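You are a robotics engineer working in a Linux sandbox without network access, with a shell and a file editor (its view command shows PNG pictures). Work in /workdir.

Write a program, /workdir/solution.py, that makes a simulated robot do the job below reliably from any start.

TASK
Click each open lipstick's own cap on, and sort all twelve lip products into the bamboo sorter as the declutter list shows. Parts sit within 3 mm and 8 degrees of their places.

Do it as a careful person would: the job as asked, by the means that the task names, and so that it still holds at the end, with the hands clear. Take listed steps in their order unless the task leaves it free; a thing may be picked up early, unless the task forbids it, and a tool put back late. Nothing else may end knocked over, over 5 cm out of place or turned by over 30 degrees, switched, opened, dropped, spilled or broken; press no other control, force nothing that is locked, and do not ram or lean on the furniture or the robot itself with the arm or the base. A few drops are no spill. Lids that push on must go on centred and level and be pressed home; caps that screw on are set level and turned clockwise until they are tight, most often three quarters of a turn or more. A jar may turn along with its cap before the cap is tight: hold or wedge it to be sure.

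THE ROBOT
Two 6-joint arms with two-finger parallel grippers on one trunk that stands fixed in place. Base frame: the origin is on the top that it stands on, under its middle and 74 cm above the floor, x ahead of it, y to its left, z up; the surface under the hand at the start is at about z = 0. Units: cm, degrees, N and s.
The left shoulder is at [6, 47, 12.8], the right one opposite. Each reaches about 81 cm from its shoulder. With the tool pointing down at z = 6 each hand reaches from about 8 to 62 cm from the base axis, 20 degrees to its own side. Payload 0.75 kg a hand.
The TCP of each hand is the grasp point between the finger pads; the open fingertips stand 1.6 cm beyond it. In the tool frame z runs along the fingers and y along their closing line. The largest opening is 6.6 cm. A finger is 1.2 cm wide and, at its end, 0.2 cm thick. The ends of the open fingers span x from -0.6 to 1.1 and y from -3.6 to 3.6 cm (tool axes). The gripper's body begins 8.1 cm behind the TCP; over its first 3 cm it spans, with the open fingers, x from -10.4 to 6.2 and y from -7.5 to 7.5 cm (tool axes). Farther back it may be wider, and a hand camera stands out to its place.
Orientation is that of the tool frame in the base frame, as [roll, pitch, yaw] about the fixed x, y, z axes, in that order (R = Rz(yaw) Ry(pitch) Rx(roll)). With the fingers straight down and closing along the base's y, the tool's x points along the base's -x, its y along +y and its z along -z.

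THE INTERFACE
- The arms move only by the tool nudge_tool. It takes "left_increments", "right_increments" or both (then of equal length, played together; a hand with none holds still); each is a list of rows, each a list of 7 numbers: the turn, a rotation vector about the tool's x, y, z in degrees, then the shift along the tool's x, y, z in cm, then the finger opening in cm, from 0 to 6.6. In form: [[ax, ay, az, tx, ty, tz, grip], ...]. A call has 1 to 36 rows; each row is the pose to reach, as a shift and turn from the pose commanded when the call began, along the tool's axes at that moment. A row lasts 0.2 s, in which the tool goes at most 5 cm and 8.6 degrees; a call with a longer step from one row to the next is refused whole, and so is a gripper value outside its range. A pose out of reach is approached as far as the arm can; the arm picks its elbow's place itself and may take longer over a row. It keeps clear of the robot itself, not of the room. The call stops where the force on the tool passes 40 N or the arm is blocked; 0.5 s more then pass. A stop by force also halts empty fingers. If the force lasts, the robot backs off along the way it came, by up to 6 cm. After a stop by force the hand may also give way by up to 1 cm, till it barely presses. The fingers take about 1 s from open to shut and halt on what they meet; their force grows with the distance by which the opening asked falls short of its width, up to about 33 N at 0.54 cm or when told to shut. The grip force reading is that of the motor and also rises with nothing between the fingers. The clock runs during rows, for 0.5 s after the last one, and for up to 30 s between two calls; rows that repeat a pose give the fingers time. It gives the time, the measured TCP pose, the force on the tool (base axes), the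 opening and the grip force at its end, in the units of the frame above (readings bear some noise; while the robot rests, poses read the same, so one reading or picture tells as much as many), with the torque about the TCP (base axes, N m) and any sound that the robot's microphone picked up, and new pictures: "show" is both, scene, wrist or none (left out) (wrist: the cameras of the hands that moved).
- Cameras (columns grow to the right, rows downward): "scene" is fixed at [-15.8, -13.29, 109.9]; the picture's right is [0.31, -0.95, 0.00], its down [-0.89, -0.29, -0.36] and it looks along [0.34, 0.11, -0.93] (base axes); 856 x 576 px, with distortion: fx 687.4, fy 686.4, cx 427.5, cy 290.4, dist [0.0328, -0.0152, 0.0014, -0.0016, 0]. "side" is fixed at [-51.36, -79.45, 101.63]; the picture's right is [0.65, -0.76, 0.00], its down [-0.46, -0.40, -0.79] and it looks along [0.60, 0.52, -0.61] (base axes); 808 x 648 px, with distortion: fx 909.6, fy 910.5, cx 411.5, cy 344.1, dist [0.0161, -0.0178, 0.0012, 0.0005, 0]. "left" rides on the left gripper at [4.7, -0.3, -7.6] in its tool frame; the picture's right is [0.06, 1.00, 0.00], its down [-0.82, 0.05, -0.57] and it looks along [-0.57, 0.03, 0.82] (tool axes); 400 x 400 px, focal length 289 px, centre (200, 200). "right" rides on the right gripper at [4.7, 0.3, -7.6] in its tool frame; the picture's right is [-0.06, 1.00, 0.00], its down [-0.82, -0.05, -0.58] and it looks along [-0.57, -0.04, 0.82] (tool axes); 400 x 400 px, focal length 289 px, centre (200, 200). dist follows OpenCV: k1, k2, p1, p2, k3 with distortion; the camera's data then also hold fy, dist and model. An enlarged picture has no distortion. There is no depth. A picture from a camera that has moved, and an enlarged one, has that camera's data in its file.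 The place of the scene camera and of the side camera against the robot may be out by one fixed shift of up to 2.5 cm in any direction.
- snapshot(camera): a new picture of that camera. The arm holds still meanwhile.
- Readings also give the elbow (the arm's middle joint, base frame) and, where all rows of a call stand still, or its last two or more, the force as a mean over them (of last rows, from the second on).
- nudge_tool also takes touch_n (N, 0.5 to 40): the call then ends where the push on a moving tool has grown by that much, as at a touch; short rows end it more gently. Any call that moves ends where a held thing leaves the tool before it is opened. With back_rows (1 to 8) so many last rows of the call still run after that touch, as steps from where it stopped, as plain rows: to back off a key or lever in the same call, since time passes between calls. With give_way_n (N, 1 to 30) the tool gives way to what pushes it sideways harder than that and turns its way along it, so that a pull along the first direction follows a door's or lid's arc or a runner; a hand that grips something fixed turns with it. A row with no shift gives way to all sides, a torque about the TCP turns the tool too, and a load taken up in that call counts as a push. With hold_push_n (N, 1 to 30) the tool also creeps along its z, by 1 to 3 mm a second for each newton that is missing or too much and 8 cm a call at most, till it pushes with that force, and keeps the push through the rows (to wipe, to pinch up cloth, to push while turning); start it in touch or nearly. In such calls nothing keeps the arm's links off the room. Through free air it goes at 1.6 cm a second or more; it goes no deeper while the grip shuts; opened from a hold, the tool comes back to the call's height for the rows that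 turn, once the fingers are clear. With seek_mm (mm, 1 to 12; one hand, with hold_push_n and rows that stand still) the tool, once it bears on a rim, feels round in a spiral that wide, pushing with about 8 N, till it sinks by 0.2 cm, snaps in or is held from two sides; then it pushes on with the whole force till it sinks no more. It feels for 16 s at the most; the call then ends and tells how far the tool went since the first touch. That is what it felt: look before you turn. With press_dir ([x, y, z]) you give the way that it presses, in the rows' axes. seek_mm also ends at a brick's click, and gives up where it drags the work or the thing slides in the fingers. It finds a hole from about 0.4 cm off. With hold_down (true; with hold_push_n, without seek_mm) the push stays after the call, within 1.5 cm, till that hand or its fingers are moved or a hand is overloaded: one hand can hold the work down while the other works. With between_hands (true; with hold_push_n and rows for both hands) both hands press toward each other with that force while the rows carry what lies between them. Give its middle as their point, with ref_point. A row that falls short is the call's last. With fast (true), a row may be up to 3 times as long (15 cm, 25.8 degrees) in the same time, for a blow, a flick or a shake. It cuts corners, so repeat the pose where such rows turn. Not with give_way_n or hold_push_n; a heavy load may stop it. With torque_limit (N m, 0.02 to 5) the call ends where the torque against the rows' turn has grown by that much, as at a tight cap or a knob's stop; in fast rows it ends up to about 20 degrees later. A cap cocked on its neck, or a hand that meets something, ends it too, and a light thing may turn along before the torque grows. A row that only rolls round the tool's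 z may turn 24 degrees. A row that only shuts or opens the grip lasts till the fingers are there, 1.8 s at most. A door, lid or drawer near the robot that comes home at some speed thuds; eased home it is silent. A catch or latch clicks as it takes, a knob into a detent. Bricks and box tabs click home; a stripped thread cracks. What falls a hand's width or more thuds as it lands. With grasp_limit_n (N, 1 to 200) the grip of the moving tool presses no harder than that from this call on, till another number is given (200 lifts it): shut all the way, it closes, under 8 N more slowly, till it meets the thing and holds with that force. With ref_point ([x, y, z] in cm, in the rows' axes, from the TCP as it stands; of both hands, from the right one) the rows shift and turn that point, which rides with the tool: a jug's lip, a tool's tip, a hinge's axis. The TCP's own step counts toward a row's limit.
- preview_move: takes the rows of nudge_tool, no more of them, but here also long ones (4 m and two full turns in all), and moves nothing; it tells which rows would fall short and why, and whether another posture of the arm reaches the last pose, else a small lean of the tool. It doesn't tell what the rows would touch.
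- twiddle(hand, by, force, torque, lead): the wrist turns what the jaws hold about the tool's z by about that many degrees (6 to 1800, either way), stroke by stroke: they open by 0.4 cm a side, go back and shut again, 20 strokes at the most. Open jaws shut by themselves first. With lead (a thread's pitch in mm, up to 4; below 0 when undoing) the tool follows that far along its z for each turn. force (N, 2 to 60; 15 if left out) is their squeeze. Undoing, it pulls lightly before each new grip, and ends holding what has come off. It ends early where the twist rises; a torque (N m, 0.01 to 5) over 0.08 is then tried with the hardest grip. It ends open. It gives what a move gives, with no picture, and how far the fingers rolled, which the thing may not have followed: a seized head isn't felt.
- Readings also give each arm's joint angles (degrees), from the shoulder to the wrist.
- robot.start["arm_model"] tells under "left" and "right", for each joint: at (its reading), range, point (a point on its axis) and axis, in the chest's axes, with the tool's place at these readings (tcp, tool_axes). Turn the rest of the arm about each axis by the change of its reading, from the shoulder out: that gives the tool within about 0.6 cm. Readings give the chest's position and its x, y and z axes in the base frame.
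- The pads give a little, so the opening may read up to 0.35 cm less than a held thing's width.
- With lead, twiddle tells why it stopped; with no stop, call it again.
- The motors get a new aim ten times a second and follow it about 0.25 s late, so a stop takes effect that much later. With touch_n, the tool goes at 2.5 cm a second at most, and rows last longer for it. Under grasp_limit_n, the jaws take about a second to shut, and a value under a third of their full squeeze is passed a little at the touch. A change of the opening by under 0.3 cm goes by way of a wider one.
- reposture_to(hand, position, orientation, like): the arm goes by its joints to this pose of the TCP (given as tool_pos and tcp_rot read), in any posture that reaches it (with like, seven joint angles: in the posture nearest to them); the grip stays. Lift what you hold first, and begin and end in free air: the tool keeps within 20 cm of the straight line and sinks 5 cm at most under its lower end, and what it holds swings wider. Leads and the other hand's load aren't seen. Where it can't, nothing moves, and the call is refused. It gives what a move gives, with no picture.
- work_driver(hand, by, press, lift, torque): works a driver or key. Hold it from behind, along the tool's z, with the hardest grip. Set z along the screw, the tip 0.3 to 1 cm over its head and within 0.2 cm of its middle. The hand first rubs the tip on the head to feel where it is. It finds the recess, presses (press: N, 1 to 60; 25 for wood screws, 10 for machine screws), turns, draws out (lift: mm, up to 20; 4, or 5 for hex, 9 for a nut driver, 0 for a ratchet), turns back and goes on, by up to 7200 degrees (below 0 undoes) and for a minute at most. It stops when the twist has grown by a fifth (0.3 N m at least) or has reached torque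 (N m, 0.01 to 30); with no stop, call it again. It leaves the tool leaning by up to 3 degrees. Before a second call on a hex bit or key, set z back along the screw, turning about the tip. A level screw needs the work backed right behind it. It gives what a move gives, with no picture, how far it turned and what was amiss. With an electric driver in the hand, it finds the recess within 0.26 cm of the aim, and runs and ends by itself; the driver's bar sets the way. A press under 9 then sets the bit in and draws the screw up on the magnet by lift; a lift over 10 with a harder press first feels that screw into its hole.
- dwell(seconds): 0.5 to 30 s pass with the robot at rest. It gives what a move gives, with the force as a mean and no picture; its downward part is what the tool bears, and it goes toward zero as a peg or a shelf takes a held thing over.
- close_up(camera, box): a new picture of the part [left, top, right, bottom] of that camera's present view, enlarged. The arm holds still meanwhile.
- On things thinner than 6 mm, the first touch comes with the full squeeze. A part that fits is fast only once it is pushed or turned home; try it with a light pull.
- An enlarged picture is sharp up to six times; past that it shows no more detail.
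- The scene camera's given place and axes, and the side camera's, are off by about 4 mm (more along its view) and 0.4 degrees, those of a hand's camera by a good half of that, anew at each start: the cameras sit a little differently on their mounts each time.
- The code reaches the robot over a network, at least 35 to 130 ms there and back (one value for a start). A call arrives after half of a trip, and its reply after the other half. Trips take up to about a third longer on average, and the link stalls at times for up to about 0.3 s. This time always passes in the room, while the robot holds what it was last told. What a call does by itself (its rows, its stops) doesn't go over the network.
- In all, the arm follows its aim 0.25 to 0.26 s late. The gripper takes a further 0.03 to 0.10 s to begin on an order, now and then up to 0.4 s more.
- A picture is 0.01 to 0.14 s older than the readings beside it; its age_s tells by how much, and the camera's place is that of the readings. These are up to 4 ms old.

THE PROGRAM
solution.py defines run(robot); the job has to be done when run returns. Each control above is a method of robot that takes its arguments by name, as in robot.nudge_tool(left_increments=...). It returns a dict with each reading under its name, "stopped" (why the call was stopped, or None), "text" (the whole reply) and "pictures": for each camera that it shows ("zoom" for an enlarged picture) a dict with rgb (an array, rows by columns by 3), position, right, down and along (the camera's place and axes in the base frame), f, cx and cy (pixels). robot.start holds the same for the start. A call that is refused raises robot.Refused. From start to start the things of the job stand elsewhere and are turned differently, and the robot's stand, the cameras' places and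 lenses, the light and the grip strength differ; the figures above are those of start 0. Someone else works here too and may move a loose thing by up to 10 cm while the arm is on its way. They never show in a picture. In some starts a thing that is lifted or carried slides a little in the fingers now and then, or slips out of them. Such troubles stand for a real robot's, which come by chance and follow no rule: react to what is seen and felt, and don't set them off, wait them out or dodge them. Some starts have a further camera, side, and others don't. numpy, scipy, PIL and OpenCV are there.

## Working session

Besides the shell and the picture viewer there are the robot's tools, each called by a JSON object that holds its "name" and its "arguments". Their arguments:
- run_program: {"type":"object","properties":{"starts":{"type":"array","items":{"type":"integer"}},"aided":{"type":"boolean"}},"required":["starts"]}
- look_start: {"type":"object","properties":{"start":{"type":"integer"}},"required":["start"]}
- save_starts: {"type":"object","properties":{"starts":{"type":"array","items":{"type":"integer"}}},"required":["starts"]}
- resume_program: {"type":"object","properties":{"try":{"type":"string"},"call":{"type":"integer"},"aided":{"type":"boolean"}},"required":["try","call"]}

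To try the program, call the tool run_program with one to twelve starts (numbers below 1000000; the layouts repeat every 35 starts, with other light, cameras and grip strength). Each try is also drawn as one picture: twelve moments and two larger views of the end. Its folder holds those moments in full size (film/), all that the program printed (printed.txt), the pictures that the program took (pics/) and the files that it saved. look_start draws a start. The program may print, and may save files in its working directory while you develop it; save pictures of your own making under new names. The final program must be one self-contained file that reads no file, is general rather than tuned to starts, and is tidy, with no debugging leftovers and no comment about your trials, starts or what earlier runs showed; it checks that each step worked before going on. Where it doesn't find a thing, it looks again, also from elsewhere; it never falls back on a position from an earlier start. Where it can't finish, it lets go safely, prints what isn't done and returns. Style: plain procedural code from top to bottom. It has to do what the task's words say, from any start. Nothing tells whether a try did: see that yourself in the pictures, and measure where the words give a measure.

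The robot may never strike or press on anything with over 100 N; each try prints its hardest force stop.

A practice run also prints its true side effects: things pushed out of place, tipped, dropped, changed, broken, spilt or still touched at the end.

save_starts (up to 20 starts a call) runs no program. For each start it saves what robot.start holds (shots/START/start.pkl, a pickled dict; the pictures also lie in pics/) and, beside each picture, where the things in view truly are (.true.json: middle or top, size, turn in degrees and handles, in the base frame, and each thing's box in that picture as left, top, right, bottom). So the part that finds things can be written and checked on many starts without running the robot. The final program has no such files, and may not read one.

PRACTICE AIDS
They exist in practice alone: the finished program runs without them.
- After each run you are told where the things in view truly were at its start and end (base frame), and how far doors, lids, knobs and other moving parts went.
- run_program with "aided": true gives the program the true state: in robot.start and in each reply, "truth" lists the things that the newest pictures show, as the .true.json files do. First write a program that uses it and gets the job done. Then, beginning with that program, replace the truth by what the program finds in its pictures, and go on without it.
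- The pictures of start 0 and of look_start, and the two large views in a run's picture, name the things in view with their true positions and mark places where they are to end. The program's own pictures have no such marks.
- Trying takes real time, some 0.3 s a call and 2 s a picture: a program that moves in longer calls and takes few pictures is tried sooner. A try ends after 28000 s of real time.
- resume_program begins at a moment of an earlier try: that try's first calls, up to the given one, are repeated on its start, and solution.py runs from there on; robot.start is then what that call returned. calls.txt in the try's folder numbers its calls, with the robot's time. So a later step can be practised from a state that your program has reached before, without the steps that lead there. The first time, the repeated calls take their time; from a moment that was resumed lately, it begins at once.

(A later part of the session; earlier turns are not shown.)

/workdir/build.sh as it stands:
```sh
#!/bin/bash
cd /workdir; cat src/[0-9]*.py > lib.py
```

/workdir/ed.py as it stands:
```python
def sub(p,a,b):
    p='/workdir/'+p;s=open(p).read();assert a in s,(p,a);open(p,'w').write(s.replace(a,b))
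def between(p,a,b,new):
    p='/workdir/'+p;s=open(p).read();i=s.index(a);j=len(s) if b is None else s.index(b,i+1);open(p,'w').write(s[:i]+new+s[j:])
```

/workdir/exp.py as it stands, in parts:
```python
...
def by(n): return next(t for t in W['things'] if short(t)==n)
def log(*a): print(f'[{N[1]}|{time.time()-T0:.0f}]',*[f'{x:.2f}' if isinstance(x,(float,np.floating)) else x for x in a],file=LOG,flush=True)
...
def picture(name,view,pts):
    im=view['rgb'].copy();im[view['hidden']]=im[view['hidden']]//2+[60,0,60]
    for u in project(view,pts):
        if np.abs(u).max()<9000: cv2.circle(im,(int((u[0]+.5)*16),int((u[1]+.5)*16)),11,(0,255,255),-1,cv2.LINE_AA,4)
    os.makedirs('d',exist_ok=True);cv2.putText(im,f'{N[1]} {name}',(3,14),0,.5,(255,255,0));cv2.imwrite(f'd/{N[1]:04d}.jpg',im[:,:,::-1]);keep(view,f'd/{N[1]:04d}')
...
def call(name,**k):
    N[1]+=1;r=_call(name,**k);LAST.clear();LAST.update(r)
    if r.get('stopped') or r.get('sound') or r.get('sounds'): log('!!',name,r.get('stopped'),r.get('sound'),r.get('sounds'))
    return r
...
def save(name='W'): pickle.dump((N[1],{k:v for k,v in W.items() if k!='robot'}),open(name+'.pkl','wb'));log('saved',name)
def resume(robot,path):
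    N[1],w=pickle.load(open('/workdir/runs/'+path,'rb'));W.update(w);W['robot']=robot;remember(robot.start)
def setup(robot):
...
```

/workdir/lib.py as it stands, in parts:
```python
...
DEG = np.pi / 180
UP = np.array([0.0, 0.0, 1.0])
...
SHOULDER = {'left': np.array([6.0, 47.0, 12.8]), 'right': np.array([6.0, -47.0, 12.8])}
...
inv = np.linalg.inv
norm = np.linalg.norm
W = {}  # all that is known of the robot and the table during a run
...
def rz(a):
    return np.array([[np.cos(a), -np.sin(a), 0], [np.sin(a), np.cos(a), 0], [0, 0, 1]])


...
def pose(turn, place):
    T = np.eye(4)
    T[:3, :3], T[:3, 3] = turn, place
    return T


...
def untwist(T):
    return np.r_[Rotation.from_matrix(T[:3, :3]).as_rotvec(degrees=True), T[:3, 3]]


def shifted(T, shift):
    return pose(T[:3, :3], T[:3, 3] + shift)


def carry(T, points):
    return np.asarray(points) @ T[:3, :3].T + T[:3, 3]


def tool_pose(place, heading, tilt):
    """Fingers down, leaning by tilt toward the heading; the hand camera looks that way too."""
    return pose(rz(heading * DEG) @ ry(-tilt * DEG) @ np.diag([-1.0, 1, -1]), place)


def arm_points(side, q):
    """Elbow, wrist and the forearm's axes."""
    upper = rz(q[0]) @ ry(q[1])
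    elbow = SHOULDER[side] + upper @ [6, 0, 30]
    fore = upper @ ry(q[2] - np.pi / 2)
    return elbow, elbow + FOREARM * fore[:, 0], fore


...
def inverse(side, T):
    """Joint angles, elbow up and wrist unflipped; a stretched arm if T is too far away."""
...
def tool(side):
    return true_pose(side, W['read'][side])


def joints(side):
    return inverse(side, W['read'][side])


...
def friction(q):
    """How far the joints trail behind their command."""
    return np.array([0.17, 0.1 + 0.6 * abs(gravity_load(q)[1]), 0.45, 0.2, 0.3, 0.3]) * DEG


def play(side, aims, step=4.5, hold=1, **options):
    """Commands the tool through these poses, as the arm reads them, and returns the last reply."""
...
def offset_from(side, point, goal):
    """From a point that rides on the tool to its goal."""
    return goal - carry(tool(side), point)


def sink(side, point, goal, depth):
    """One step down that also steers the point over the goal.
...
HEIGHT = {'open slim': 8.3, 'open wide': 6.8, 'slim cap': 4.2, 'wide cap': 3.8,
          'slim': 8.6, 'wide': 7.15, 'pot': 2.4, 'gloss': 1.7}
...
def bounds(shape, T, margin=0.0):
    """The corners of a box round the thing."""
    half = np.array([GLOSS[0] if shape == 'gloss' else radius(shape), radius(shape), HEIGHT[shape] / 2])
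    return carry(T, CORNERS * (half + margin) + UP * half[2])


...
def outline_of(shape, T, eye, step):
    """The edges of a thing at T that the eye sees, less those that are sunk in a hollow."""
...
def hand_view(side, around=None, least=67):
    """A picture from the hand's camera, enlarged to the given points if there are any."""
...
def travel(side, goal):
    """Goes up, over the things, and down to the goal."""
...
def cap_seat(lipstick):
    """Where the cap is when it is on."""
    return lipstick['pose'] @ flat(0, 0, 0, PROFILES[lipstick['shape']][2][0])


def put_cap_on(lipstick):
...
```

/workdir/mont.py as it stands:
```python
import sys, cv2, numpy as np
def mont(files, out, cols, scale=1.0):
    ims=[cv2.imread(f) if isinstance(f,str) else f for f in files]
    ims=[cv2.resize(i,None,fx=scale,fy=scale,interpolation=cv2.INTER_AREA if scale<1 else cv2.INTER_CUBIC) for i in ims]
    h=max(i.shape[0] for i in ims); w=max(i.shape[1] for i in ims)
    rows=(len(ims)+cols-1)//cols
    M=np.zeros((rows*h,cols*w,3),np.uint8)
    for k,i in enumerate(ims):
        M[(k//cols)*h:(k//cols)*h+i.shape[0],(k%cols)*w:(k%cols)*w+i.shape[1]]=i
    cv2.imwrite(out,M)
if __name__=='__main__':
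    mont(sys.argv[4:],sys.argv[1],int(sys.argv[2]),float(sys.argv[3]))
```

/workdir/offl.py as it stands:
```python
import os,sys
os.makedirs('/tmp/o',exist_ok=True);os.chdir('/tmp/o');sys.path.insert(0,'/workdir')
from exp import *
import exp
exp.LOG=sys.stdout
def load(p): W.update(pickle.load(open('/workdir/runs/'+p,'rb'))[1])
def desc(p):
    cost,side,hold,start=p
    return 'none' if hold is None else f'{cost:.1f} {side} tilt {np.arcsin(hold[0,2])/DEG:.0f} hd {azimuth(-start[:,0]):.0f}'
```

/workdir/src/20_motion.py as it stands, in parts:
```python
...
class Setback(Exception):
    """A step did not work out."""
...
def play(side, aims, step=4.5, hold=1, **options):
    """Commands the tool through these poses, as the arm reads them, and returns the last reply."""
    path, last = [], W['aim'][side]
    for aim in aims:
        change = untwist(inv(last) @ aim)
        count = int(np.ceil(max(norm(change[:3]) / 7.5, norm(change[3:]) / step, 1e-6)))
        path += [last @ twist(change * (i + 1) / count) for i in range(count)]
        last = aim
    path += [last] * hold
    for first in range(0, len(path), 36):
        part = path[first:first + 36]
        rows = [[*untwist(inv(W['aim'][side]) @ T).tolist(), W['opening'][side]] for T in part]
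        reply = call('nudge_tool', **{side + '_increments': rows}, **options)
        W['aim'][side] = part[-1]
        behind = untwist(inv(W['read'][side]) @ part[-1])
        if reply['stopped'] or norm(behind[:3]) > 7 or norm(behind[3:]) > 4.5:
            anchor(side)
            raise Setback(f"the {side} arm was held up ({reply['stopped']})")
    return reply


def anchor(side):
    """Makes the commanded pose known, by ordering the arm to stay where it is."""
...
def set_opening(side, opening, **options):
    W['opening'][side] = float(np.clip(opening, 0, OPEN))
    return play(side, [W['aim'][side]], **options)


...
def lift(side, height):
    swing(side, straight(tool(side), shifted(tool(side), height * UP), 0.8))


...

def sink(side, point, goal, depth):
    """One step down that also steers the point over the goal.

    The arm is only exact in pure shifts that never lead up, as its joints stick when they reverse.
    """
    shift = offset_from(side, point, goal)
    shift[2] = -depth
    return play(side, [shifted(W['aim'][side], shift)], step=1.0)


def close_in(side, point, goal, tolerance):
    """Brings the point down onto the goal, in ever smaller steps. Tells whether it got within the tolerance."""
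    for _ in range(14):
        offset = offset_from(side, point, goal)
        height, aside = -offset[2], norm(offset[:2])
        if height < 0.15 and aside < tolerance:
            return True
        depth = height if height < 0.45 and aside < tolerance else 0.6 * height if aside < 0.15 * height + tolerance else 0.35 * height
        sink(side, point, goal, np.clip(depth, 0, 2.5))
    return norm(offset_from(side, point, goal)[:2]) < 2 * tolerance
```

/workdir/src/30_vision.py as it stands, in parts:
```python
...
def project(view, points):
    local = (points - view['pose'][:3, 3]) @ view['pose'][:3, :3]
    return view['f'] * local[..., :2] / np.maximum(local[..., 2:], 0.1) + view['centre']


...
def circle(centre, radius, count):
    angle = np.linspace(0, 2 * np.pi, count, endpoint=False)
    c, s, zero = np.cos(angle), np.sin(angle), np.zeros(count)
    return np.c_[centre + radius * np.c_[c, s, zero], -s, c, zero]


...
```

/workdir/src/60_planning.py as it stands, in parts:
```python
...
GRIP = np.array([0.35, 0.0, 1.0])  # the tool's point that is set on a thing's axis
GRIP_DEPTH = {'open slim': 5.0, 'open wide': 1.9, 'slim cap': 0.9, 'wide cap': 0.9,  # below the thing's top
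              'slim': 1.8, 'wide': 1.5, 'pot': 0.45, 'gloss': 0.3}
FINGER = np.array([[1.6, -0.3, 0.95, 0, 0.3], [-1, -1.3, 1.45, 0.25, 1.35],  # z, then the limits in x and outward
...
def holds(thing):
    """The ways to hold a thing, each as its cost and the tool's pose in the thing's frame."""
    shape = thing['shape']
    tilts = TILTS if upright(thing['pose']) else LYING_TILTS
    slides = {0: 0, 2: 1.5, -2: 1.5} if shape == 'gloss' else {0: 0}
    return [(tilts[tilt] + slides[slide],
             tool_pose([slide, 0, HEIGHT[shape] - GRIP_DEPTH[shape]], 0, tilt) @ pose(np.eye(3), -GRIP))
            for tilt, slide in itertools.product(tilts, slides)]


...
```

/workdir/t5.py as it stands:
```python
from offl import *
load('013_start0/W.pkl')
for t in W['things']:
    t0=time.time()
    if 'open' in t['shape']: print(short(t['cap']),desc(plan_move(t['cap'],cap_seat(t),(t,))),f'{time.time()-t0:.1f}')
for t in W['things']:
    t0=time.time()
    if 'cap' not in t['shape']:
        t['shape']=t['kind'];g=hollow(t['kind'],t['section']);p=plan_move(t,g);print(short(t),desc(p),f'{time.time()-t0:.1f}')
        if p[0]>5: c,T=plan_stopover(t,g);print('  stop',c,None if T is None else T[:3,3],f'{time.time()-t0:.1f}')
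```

```bash
cd /workdir; python3 - <<'E'
from ed import *
sub('src/60_planning.py',"""    return [(tilts[tilt] + slides[slide],
             tool_pose([slide, 0, HEIGHT[shape] - GRIP_DEPTH[shape]], 0, tilt) @ pose(np.eye(3), -GRIP))
            for tilt, slide in itertools.product(tilts, slides)]""","""    options = []
    for tilt, slide in itertools.product(tilts, slides):
        tips_drop = 0.6 * (np.cos(tilt * DEG) + abs(np.sin(tilt * DEG)) - 1)
        point = [slide, 0, HEIGHT[shape] - GRIP_DEPTH[shape] + tips_drop]
        options.append((tilts[tilt] + slides[slide], tool_pose(point, 0, tilt) @ pose(np.eye(3), -GRIP)))
    return options""")
sub('src/60_planning.py',"'gloss': 0.3}","'gloss': 0.2}")
E
./build.sh; python3 t5.py | tail -16
cat > solution.py <<'E'
import sys; sys.path.insert(0,'/workdir')
from exp import *
def run(robot):
    resume(robot,'013_start0/W.pkl')
    lip=by('wine');side=put_cap_on(lip);cap=lip['cap']
    log(list(LAST.keys()));save('tip')
    foot,seat=cap['in_hand'][:3,3],cap_seat(lip)
    for i in range(16):
        r=sink(side,foot,seat[:3,3],.35)
        log(offset_from(side,foot,seat[:3,3]),r[side+'_contact_force'],r['text'][:80] if 'click' in r['text'] else '')
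        if i%4==0: picture('push',hand_view(side,bounds('slim',lip['pose'],1.5)),np.zeros((0,3)))
        if 'click' in r['text']: log(r['text']);break
    picture('end',hand_view(side,bounds('slim',lip['pose'],1.5)),np.zeros((0,3)))
E
```

```text
magentaC 1.2 left tilt -12 hd -12 0.4
tangerineC 0.3 left tilt 0 hd -60 0.1
grapeC 5.1 left tilt 30 hd 24 0.6
wine 0.0 left tilt 0 hd -36 0.0
toffee 0.1 left tilt 0 hd -72 0.0
lemon 2.0 right tilt 22 hd -0 0.2
aqua 3.2 right tilt 22 hd -31 0.1
sand 0.6 left tilt 12 hd -12 0.1
magenta 0.3 right tilt 12 hd 84 0.1
blueberry 0.3 right tilt 0 hd 12 0.1
ruby 0.4 right tilt 0 hd 88 0.0
tangerine 3.5 left tilt 30 hd -60 0.3
grape none 0.3
  stop 4.637868538684077 [17.  -3.5  0. ] 4.9
lime 0.1 right tilt 0 hd 24 0.1
amber 0.0 right tilt 0 hd 70 0.0
```

{"name": "resume_program", "arguments": {"try": "013_start0", "call": 44}}

```text
start 0: the program ran to its end; ended at 180 s after 49 calls; force stops 0; side effects: slim wine cap is still touched; picture: runs/014_start0/film.png
truly, at the start (base frame, cm): slim wine lipstick middle [35.6, 28.4, 4.8], turned -90.0 degrees; slim sand lipstick middle [35.6, 37.6, 4.8], turned -90.0 degrees; slim tangerine lipstick middle [30.4, 33.0, 4.8], turned -90.0 degrees; toffee lipstick middle [17.7, 10.8, 3.4], turned 48.0 degrees; magenta lipstick middle [13.7, 2.3, 3.4], turned -98.0 degrees; grape lipstick middle [52.8, 23.8, 3.4], turned -66.0 degrees; lemon balm pot middle [47.5, -47.5, 1.2], turned -102.0 degrees; blueberry balm pot middle [36.7, -41.9, 1.6], turned -96.0 degrees; lime balm pot middle [18.4, -27.7, 1.2], turned 84.0 degrees; square aqua gloss middle [32.2, -28.2, 1.3], turned 148.0 degrees; square ruby gloss middle [43.3, -34.8, 0.9], turned -92.0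 degrees; square amber gloss middle [16.5, -18.1, 0.9], turned -110.0 degrees; slim wine lipstick cap middle [31.2, 41.8, 2.1], turned -115.0 degrees; slim sand lipstick cap middle [20.9, 25.2, 2.1], turned -24.0 degrees; slim tangerine lipstick cap middle [41.6, 9.5, 2.1], turned -146.0 degrees; toffee lipstick cap middle [14.8, 19.7, 1.9], turned -140.0 degrees
truly, at the end (base frame, cm): slim wine lipstick middle [35.6, 28.4, 4.8], turned -93.0 degrees; slim sand lipstick middle [35.6, 37.6, 4.8], turned -90.0 degrees; slim tangerine lipstick middle [30.4, 33.0, 4.8], turned -90.0 degrees; toffee lipstick middle [17.7, 10.8, 3.4], turned 48.0 degrees; magenta lipstick middle [13.7, 2.3, 3.4], turned -98.0 degrees; grape lipstick middle [52.8, 23.8, 3.4], turned -66.0 degrees; lemon balm pot middle [47.5, -47.5, 1.2], turned -102.0 degrees; blueberry balm pot middle [36.7, -41.9, 1.6], turned -96.0 degrees; lime balm pot middle [18.4, -27.7, 1.2], turned 84.0 degrees; square aqua gloss middle [32.2, -28.2, 1.3], turned 148.0 degrees; square ruby gloss middle [43.3, -34.8, 0.9], turned -92.0 degrees; square amber gloss middle [16.5, -18.1, 0.9], turned -110.0 degrees; slim wine lipstick cap middle [35.5, 28.4, 7.4], turned -142.0 degrees; slim sand lipstick cap middle [20.9, 25.2, 2.1], turned -24.0 degrees; slim tangerine lipstick cap middle [41.6, 9.5, 2.1], turned -146.0 degrees; toffee lipstick cap middle [14.8, 19.7, 1.9], turned -140.0 degrees
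```

```bash
cd /workdir; cat runs/014_start0/log.txt | cut -c1-900; cat > dm.py <<'E'
import sys,glob
from mont import mont
r=glob.glob(f'runs/{int(sys.argv[1]):03d}_*')[0];fs=sorted(glob.glob(r+'/d/*.jpg'))
if len(sys.argv)>2: fs=[f for f in fs if int(sys.argv[2])<=int(f[-8:-4])<=int(sys.argv[3])]
print(len(fs));mont(fs[:20],'v/a.png',5,1)
E
python3 dm.py 14
```

```text
[44|140] == plan wineC 0.17 left tilt 0.00 heading -12.00 [31.53 41.73  4.3 ]
[46|144] locate wineC 0.86 0.90 [31.17 41.89 -0.  ] moved [-0.02  0.09 -0.  ]
[49|148] locate wineC 0.86 0.82 [31.15 41.89 -0.  ] moved [-0.02 -0.   -0.  ]
[52|152] grip [-0.08  0.33  0.5   0.06  0.04 -0.15]
[53|154] width 1.30
[55|158] held wineC 0.85 0.83 change [-0.49 -1.25 -0.03 -0.06  0.01  0.1 ]
[57|166] held wineC 0.76 0.81 change [ 0.09  0.03 -0.03 -0.    0.    0.01]
[57|166] askew [ 0.09 -0.38  0.  ]
[58|167] locate wine 0.68 0.68 [35.65 28.42  0.7 ] moved [ 0.   -0.03  0.  ]
[62|173] held wineC 0.76 0.80 change [-0.01  0.01 -0.02 -0.    0.    0.  ]
[63|174] locate wine 0.62 0.70 [35.63 28.42  0.7 ] moved [-0.02 -0.    0.  ]
[72|188] tip [ 0.04 -0.02  0.48] [-0.47 -0.99 -0.  ]
[72|188] ['stopped', 'text', 'time_s', 'left_tool_pos', 'left_tcp_rot', 'left_contact_force', 'left_ft_torque', 'left_gripper_width', 'left_grasp_force', 'left_joint angles', 'left_elbow', 'right_tool_pos', 'right_tcp_rot', 'right_contact_force', 'right_ft_torque', 'right_gripper_width', 'right_grasp_force', 'right_joint angles', 'right_elbow', "left joints allow a turn about the tool's z of", 'chest position', 'chest axes', 'pictures']
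[72|188] saved tip
[73|190] [-0.1   0.09 -3.23] [-2.2, 1.9, 0.5] 
[75|194] [-0.25  0.2  -3.15] [0.4, -0.4, 2.0] 
[76|196] [ 0.08 -0.03 -2.54] [3.4, -3.4, 2.5] 
[77|199] [ 0.    0.03 -2.33] [2.5, -0.4, 2.8] 
[78|201] [-0.03  0.02 -2.14] [1.0, -0.9, 4.4] 
[80|206] [-0.03  0.02 -1.86] [0.9, -1.2, 2.3] 
[81|208] [ 0.01 -0.07 -1.53] [1.1, -0.5, 3.3] 
[82|211] [-0.04 -0.03 -1.14] [0.2, -0.1, 3.0] 
[83|214] [-0.06 -0.04 -0.76] [0.9, -1.0, 3.2] 
[85|218] [ 0.07 -0.11 -0.38] [0.5, -0.6, 3.2] 
[86|220] [-0.07 -0.01 -0.15] [0.6, -1.2, 3.9] 
[87|223] [-0.18  0.13 -0.1 ] [2.5, -2.0, 14.0] 
[88|225] [-0.28  0.18  0.  ] [3.6, -3.1, 16.0] 
[90|229] [ 0.04 -0.    0.25] [4.4, -3.2, 16.7] 
[91|232] [-0.03  0.03  0.37] [2.4, -0.6, 18.6] 
[92|236] [ 0.06 -0.01  0.91] [2.7, -1.3, 16.8] 
12
```

View /workdir/v/a.png

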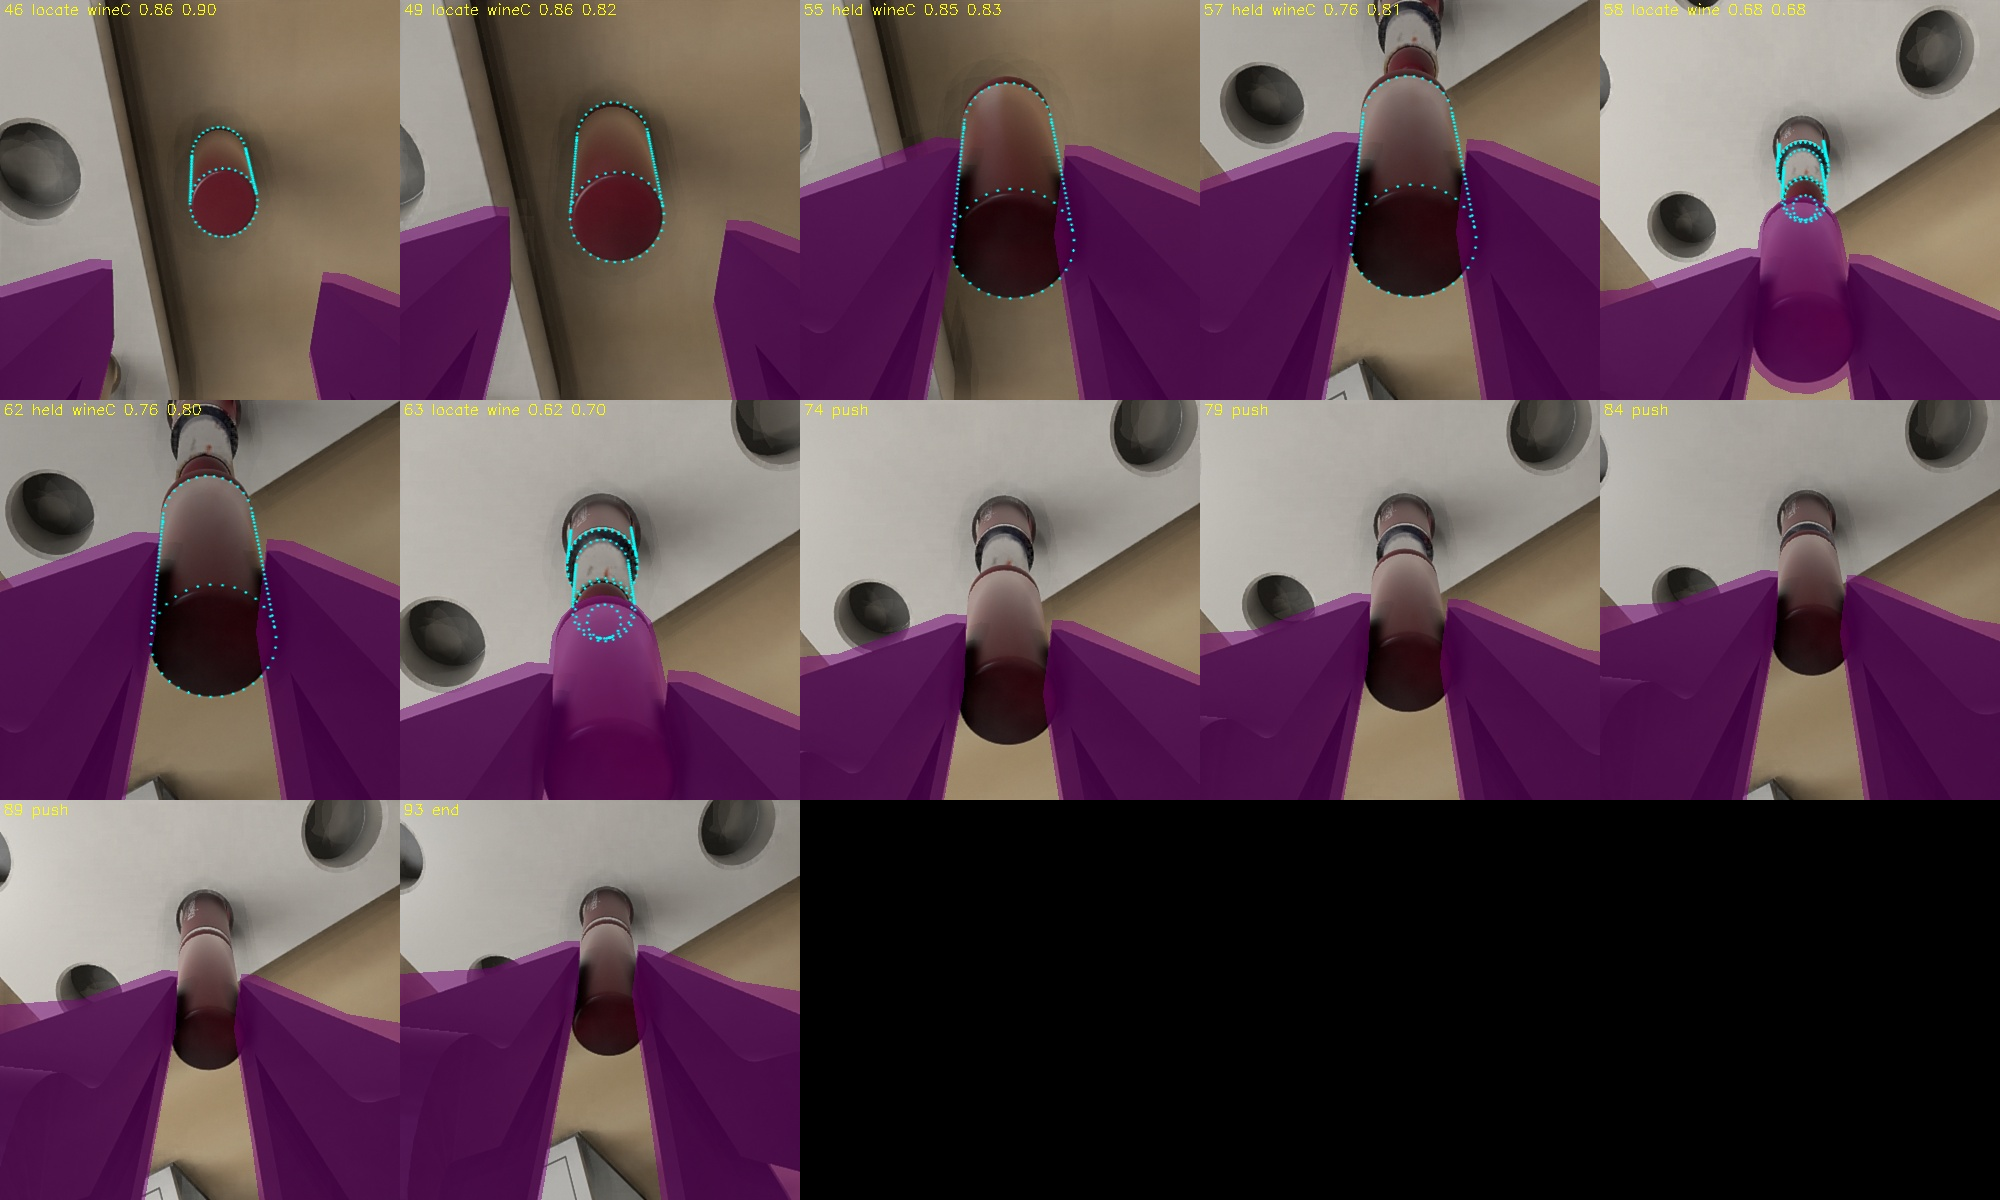

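```bash
cd /workdir
cat > solution.py <<'E'
import sys; sys.path.insert(0,'/workdir')
from exp import *
def run_up(side,extra):
    q=joints(side);T=W['read'][side]
    d=np.where(inverse(side,shifted(T,-UP))>=q,1,-1);d[0]=1
    back=q-d*(2*friction(q)+extra*DEG)
    return arm_points(side,back)[1]-arm_points(side,q)[1]
def run(robot):
    resume(robot,'013_start0/W.pkl')
    rng=np.random.default_rng(0);side='right'
    for az,r,z,hd,tilt in [(0,22,7,0,0),(-5,35,5,40,0),(-10,48,8,-70,0),(-10,56,5,0,0),(-8,62,7,10,30)]:
        goal=tool_pose(SHOULDER[side]*[1,1,0]+[r*np.cos(az*DEG),r*np.sin(az*DEG),z+4],az+hd,tilt)
        t0=time.time();travel(side,goal);t1=time.time()
        foot=np.array([0,0,4.]);g=carry(goal,foot);R=rz(az*DEG)
        log('pose',r,tilt,'after travel',offset_from(side,foot,g)@R,untwist(inv(goal)@tool(side))[:3],t1-t0,'runup',run_up(side,.4)@R)
        for extra in (.3,.6):
            g=g+rng.normal(0,.2,3);out=[];t0=time.time();ru=run_up(side,extra)
            for i in range(4):
                aim=shifted(W['aim'][side],offset_from(side,foot,g))
                play(side,[shifted(aim,ru),shifted(aim,ru),shifted(aim,ru*.5),shifted(aim,ru*.2),aim],hold=0)
                out.append(offset_from(side,foot,g)@R)
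            log(extra,*out,(time.time()-t0)/4)
        out=[]
        for d in (.7,.7,1.5,1):
            g=g-d*UP;play(side,[shifted(W['aim'][side],-d*UP)],step=.5,hold=0);out.append(offset_from(side,foot,g)@R)
        log('down',*out,untwist(inv(goal)@tool(side))[:3])
E
```

```text
(no output)
```

{"name": "resume_program", "arguments": {"try": "013_start0", "call": 44}}

```text
start 0: the program crashed; ended at 209 s after 42 calls; force stops 1, the hardest at 40 N; side effects: none; picture: runs/015_start0/film.png
truly, at the start (base frame, cm): slim wine lipstick middle [35.6, 28.4, 4.8], turned -90.0 degrees; slim sand lipstick middle [35.6, 37.6, 4.8], turned -90.0 degrees; slim tangerine lipstick middle [30.4, 33.0, 4.8], turned -90.0 degrees; toffee lipstick middle [17.7, 10.8, 3.4], turned 48.0 degrees; magenta lipstick middle [13.7, 2.3, 3.4], turned -98.0 degrees; grape lipstick middle [52.8, 23.8, 3.4], turned -66.0 degrees; lemon balm pot middle [47.5, -47.5, 1.2], turned -102.0 degrees; blueberry balm pot middle [36.7, -41.9, 1.6], turned -96.0 degrees; lime balm pot middle [18.4, -27.7, 1.2], turned 84.0 degrees; square aqua gloss middle [32.2, -28.2, 1.3], turned 148.0 degrees; square ruby gloss middle [43.3, -34.8, 0.9], turned -92.0 degrees; square amber gloss middle [16.5, -18.1, 0.9], turned -110.0 degrees; slim wine lipstick cap middle [31.2, 41.8, 2.1], turned -115.0 degrees; slim sand lipstick cap middle [20.9, 25.2, 2.1], turned -24.0 degrees; slim tangerine lipstick cap middle [41.6, 9.5, 2.1], turned -146.0 degrees; toffee lipstick cap middle [14.8, 19.7, 1.9], turned -140.0 degrees
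truly, at the end (base frame, cm): slim wine lipstick middle [35.6, 28.4, 4.8], turned -90.0 degrees; slim sand lipstick middle [35.6, 37.6, 4.8], turned -90.0 degrees; slim tangerine lipstick middle [30.4, 33.0, 4.8], turned -90.0 degrees; toffee lipstick middle [17.7, 10.8, 3.4], turned 48.0 degrees; magenta lipstick middle [13.7, 2.3, 3.4], turned -98.0 degrees; grape lipstick middle [52.8, 23.8, 3.4], turned -66.0 degrees; lemon balm pot middle [47.5, -47.5, 1.2], turned -102.0 degrees; blueberry balm pot middle [36.7, -41.9, 1.6], turned -96.0 degrees; lime balm pot middle [18.4, -27.7, 1.2], turned 84.0 degrees; square aqua gloss middle [32.2, -28.2, 1.3], turned 148.0 degrees; square ruby gloss middle [43.3, -34.8, 0.9], turned -92.0 degrees; square amber gloss middle [16.5, -18.1, 0.9], turned -110.0 degrees; slim wine lipstick cap middle [31.2, 41.8, 2.1], turned -115.0 degrees; slim sand lipstick cap middle [20.9, 25.2, 2.1], turned -24.0 degrees; slim tangerine lipstick cap middle [41.6, 9.5, 2.1], turned -146.0 degrees; toffee lipstick cap middle [14.8, 19.7, 1.9], turned -140.0 degrees
Traceback (most recent call last):
  File "solution.py", line 13, in run
    t0=time.time();travel(side,goal);t1=time.time()
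                   ~~~~~~^^^^^^^^^^^
  File "/workdir/lib.py", line 1173, in travel
    swing(side, [*rise, up, *best, over, over, *fall])
    ~~~~~^^^^^^^^^^^^^^^^^^^^^^^^^^^^^^^^^^^^^^^^^^^^^
  File "/workdir/lib.py", line 242, in swing
    return play(side, aims)
  File "/workdir/lib.py", line 196, in play
    raise Setback(f"the {side} arm was held up ({reply['stopped']})")
lib.Setback: the right arm was held up (stopped in row 4 (right hand): the force on the tool passed its limit at 40 N (the readings are from after the stop); the commanded pose is now the measured one)
```

```bash
cd /workdir; cat runs/015_start0/log.txt | cut -c1-300; uptime; ps aux --sort=-%cpu | head -5 | cut -c1-200
```

```text
[45|8] pose 22 0 after travel [0.22 0.1  0.22] [-0.03  0.39 -0.04] 2.96 runup [-0.06 -0.28  1.02]
[49|15] 0.30 [ 0.    0.02 -0.02] [0.04 0.05 0.07] [-0.01 -0.04 -0.05] [-0.06 -0.01  0.09] 1.68
[53|24] 0.60 [ 0.04 -0.01 -0.05] [-0.02 -0.03  0.01] [-0.05  0.09 -0.13] [ 0.07 -0.11  0.12] 2.45
[57|33] down [ 0.09 -0.14  0.14] [ 0.08 -0.1   0.15] [ 0.05 -0.11  0.15] [ 0.07 -0.1   0.14] [0.01 0.4  0.47]
[58|40] pose 35 0 after travel [0.28 0.12 0.31] [-0.22  0.49 -0.33] 6.87 runup [-0.12 -0.45  1.53]
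[62|52] 0.30 [0.01 0.23 0.  ] [ 0.   -0.02  0.04] [0.01 0.01 0.  ] [-0.07  0.01  0.01] 2.97
[66|59] 0.60 [ 0.07 -0.08 -0.02] [-0.07  0.04 -0.12] [0.01 0.06 0.08] [ 0.05 -0.03  0.06] 1.88
[70|67] down [-0.01 -0.04 -0.07] [ 0.02 -0.04  0.05] [ 0.02 -0.03 -0.08] [-0.03 -0.02 -0.04] [-0.18  0.44  0.29]
[71|76] pose 48 0 after travel [0.27 0.03 0.54] [0.61 0.3  0.21] 8.89 runup [-0.52 -0.63  2.3 ]
[75|88] 0.30 [-0.04  0.25 -0.08] [-0.02  0.01  0.02] [-0.02  0.12 -0.  ] [ 0.06 -0.11 -0.07] 2.88
[79|99] 0.60 [0.   0.02 0.14] [-0.1  -0.16 -0.12] [0.14 0.04 0.02] [-0.06  0.09 -0.  ] 2.78
[83|106] down [-0.15  0.08  0.01] [-0.13 -0.01 -0.06] [-0.16 -0.    0.06] [-0.16  0.    0.06] [0.54 0.31 0.74]
[85|120] !! nudge_tool stopped in row 4 (right hand): the force on the tool passed its limit at 40 N (the readings are from after the stop); the commanded pose is now the measured one None None
 21:02:04 up  2:55,  0 users,  load average: 0.01, 0.05, 0.25
USER       PID %CPU %MEM    VSZ   RSS TTY      STAT START   TIME COMMAND
root      3477  0.2  0.0      0     0 ?        I    20:56   0:00 [kdamond.0]
root         1  0.2  0.2  63252 12108 ?        S<Ll 18:06   0:23 /process_api --firecracker-init --addr 0.0.0.0:2024 --max-ws-buffer-size 32768 --block-local-connections --log-vsock-port 5002 --contro
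root       437  0.0  0.0   5544  1104 ?        Sl   18:06   0:06 line_io_tools/binary_backend --uid 1000 --gid 1000 --startup-timeout 60 --env {"AWS_CA_BUNDLE": "/etc/ssl/certs/ca-certificates.crt", "
```

```bash
cd /workdir; for d in runs/012_*; do echo $d $(stat -c '%y' $d/solution.py | cut -c12-19) $(stat -c '%y' $d/mosaic.pkl | cut -c12-19) $(stat -c '%y' $d/film.png | cut -c12-19); done; nproc; free -m; ls runs/013_start0/pics | wc -l; du -sh runs; df -h /workdir | tail -1
```

```text
runs/012_start11 19:49:19 19:50:00 00:00:00
runs/012_start15 19:49:50 19:50:32 00:00:00
runs/012_start24 19:49:53 19:50:37 00:00:00
runs/012_start27 19:49:53 19:50:21 00:00:00
runs/012_start33 19:49:19 19:50:02 00:00:00
runs/012_start34 19:49:17 19:50:03 00:00:00
runs/012_start4 19:49:54 19:50:27 00:00:00
runs/012_start7 19:49:18 19:50:09 00:00:00
2
               total        used        free      shared  buff/cache   available
Mem:            3987         332        3615          13         257        3654
Swap:              0           0           0
56
518M	runs
/dev/vda        252G  2.1G   80G   3% /
```

```bash
cd /workdir; tail -3 runs/014_start0/calls.txt; python3 - <<'E'
from ed import *
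between('src/20_motion.py','def sink(',None,'''def sink(side, point, goal, depth):
    """One step down that also steers the point over the goal."""
    shift = offset_from(side, point, goal)
    shift[2] = -depth
    return play(side, [shifted(W['aim'][side], shift)], step=0.6, hold=0)


def close_in(side, point, goal, tolerance):
    """Brings a point that rides on the tool to the goal. Tells whether it got within about the tolerance.

    The joints stick when they reverse. So every try backs off and comes in from above along the same
    line, without turning the tool, which leaves them all ready to go on straight down.
    """
    q = joints(side)
    downward = np.where(inverse(side, shifted(W['read'][side], -UP)) >= q, 1, -1)
    downward[0] = 1
    run_up = arm_points(side, q - downward * (2 * friction(q) + 0.35 * DEG))[1] - arm_points(side, q)[1]
    for attempt in range(7):
        offset = offset_from(side, point, goal)
        if attempt and norm(offset[:2]) < tolerance * (1 + 0.15 * (attempt - 1)) and abs(offset[2]) < 0.25:
            return True
        aim = shifted(W['aim'][side], offset * (1 if norm(offset) > 0.2 else 0.7))
        play(side, [shifted(aim, share * run_up) for share in (1, 0.9, 0.45, 0.17, 0.05, 0)], hold=0)
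    return norm(offset_from(side, point, goal)[:2]) < 0.25
''')
sub('src/20_motion.py',"""        if reply['stopped'] or norm(behind[:3]) > 7 or norm(behind[3:]) > 4.5:
            anchor(side)
            raise Setback(f"the {side} arm was held up ({reply['stopped']})")
""","""        if reply['stopped']:
            W['aim'].update(W['read'])
            raise Setback(reply['stopped'])
        if norm(behind[:3]) > 7 or norm(behind[3:]) > 4.5:
            anchor(side)
            raise Setback(f'the {side} arm did not follow')
""")
E
./build.sh
cat > solution.py <<'E'
import sys; sys.path.insert(0,'/workdir')
from exp import *
def run(robot):
    resume(robot,'014_start0/tip.pkl');side='left'
    lip=by('wine');cap=lip['cap']
    set_opening(side,0,grasp_limit_n=200);log(LAST['left_grasp_force'],W['width'])
    foot,seat=cap['in_hand'][:3,3],cap_seat(lip)
    play(side,[shifted(W['aim'][side],UP*(offset_from(side,foot,seat[:3,3])[2]+.5))],step=.6,hold=0)
    log(offset_from(side,foot,seat[:3,3]),LAST[side+'_contact_force'])
    for i in range(9):
        r=sink(side,foot,seat[:3,3],.25)
        log(offset_from(side,foot,seat[:3,3]),r[side+'_contact_force'],[k for k in r if 'left' not in k and 'right' not in k])
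        if 'click' in r['text']: log(r['text']);break
    picture('end',hand_view(side,bounds('slim',lip['pose'],.5)),np.zeros((0,3)))
    lift(side,1);log(LAST['text'])
    picture('end',hand_view(side,bounds('slim',lip['pose'],.5)),np.zeros((0,3)))
E
```

```text
91 178.8 s nudge_tool
92 180.3 s nudge_tool
93 180.3 s close_up
```

{"name": "resume_program", "arguments": {"try": "014_start0", "call": 72}}

```text
start 0: the program ran to its end; ended at 174 s after 14 calls; force stops 0; side effects: slim wine cap is still touched; picture: runs/016_start0/film.png
truly, at the start (base frame, cm): slim wine lipstick middle [35.6, 28.4, 4.8], turned -90.0 degrees; slim sand lipstick middle [35.6, 37.6, 4.8], turned -90.0 degrees; slim tangerine lipstick middle [30.4, 33.0, 4.8], turned -90.0 degrees; toffee lipstick middle [17.7, 10.8, 3.4], turned 48.0 degrees; magenta lipstick middle [13.7, 2.3, 3.4], turned -98.0 degrees; grape lipstick middle [52.8, 23.8, 3.4], turned -66.0 degrees; lemon balm pot middle [47.5, -47.5, 1.2], turned -102.0 degrees; blueberry balm pot middle [36.7, -41.9, 1.6], turned -96.0 degrees; lime balm pot middle [18.4, -27.7, 1.2], turned 84.0 degrees; square aqua gloss middle [32.2, -28.2, 1.3], turned 148.0 degrees; square ruby gloss middle [43.3, -34.8, 0.9], turned -92.0 degrees; square amber gloss middle [16.5, -18.1, 0.9], turned -110.0 degrees; slim wine lipstick cap middle [31.2, 41.8, 2.1], turned -115.0 degrees; slim sand lipstick cap middle [20.9, 25.2, 2.1], turned -24.0 degrees; slim tangerine lipstick cap middle [41.6, 9.5, 2.1], turned -146.0 degrees; toffee lipstick cap middle [14.8, 19.7, 1.9], turned -140.0 degrees
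truly, at the end (base frame, cm): slim wine lipstick middle [35.5, 28.5, 5.4], turned -91.0 degrees; slim sand lipstick middle [35.6, 37.6, 4.8], turned -90.0 degrees; slim tangerine lipstick middle [30.4, 33.0, 4.8], turned -90.0 degrees; toffee lipstick middle [17.7, 10.8, 3.4], turned 48.0 degrees; magenta lipstick middle [13.7, 2.3, 3.4], turned -98.0 degrees; grape lipstick middle [52.8, 23.8, 3.4], turned -66.0 degrees; lemon balm pot middle [47.5, -47.5, 1.2], turned -102.0 degrees; blueberry balm pot middle [36.7, -41.9, 1.6], turned -96.0 degrees; lime balm pot middle [18.4, -27.7, 1.2], turned 84.0 degrees; square aqua gloss middle [32.2, -28.2, 1.3], turned 148.0 degrees; square ruby gloss middle [43.3, -34.8, 0.9], turned -92.0 degrees; square amber gloss middle [16.5, -18.1, 0.9], turned -110.0 degrees; slim wine lipstick cap middle [35.5, 28.6, 8.0], turned -142.0 degrees; slim sand lipstick cap middle [20.9, 25.2, 2.1], turned -24.0 degrees; slim tangerine lipstick cap middle [41.6, 9.5, 2.1], turned -146.0 degrees; toffee lipstick cap middle [14.8, 19.7, 1.9], turned -140.0 degrees
```

```bash
cd /workdir; cat runs/016_start0/log.txt | cut -c1-400; python3 dm.py 16
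```

```text
[73|64] 21.00 {'left': 1.33, 'right': 4.0}
[74|68] [-0.4   0.29 -1.01] [0.7, 0.8, 3.9]
[75|70] [ 0.05 -0.01 -0.31] [4.9, -3.3, 2.5] ['stopped', 'text', 'time_s', 'chest position', 'chest axes', 'pictures']
[76|72] [-0.02  0.04 -0.19] [3.5, -1.5, 2.5] ['stopped', 'text', 'time_s', 'chest position', 'chest axes', 'heard', 'pictures']
[77|73] [-0.08  0.07 -0.16] [4.7, -2.3, 8.6] ['stopped', 'text', 'time_s', 'chest position', 'chest axes', 'pictures']
[78|75] [-0.09  0.08 -0.16] [4.5, -2.7, 10.6] ['stopped', 'text', 'time_s', 'chest position', 'chest axes', 'pictures']
[79|76] [-0.08  0.06 -0.15] [3.8, -3.3, 13.9] ['stopped', 'text', 'time_s', 'chest position', 'chest axes', 'pictures']
[80|78] [-0.17  0.12 -0.1 ] [3.6, -2.8, 16.6] ['stopped', 'text', 'time_s', 'chest position', 'chest axes', 'pictures']
[81|81] [-0.07  0.06  0.01] [4.5, -3.7, 17.4] ['stopped', 'text', 'time_s', 'chest position', 'chest axes', 'pictures']
[82|82] [ 0.02 -0.02  0.26] [2.7, -1.9, 16.6] ['stopped', 'text', 'time_s', 'chest position', 'chest axes', 'pictures']
[83|84] [-0.02  0.    0.34] [1.9, -2.1, 17.3] ['stopped', 'text', 'time_s', 'chest position', 'chest axes', 'pictures']
[85|87] time_s: 174.4
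left_tool_pos: [35.65, 28.11, 9.85]
left_tcp_rot: [-178.6, 0.2, 143.3]
left_contact_force: [0.6, -0.6, -5.8]
left_ft_torque: [-0.1, -0.24, 0.0]
left_gripper_width: 1.31
left_grasp_force: 22.2
left_joint angles: [31.7, 3.7, 0.0, 111.0, 1.5, 65.3, -5.7]
left_elbow: [12.77, 42.81, 42.62]
right_tool_pos: [33.07, -47.41, 22.39]
right_tcp_rot: [-176.8, 1.0, -179.2]
right_contact_force: [0.1, -1.1, -0.3]
right_ft_torque: [0.03, 0.0, 0.0]
right_gripper_width: 4.0
right_grasp_force: 0.0
right_joint angles: [1.5, -17.4, 0.0, 109.0, -3.2, 87.4, 0.8]
right_elbow: [2.44, -46.86, 43.33]
left joints allow a turn about the tool's z of: [170.0, -180.0]
chest position: [0.01, 0.01, 12.79]
chest axes: [[1.0, 0.0, 0.0], [0.0, 1.0, 0.0], [0.0, 0.0, 1.0]]
2
```

```bash
cd /workdir; sed -i "s/r.get('sound') or r.get('sounds'): log('!!',name,r.get('stopped'),r.get('sound'),r.get('sounds'))/r.get('heard'): log('!!',name,r.get('stopped'),r.get('heard'))/" exp.py; cat > t5.py <<'E'
from offl import *
from mont import mont
load('014_start0/tip.pkl')
def ld(p):
    v=pickle.load(open('/workdir/runs/'+p+'.pkl','rb'));v['log']=np.log(v['rgb'].astype(np.float32)+6);return v
ims=[]
for p in ('014_start0/d/0049','014_start0/d/0055','014_start0/d/0063','016_start0/d/0084'):
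    v=ld(p);im=cv2.resize((255*(v['rgb']/255.)**.7).astype(np.uint8),None,fx=2.4,fy=2.4,interpolation=cv2.INTER_CUBIC)
    if 'T' in v:
        for u in project(v,outline_of(v['thing']['shape'],v['T'],v['pose'][:3,3],.25)[:,:3]): cv2.circle(im,(int((u[0]+.5)*2.4),int((u[1]+.5)*2.4)),1,(0,255,255),-1)
    ims.append(im[:,:,::-1])
mont(ims,'/workdir/v/a.png',2)
E
python3 t5.py
```

```text
(no output)
```

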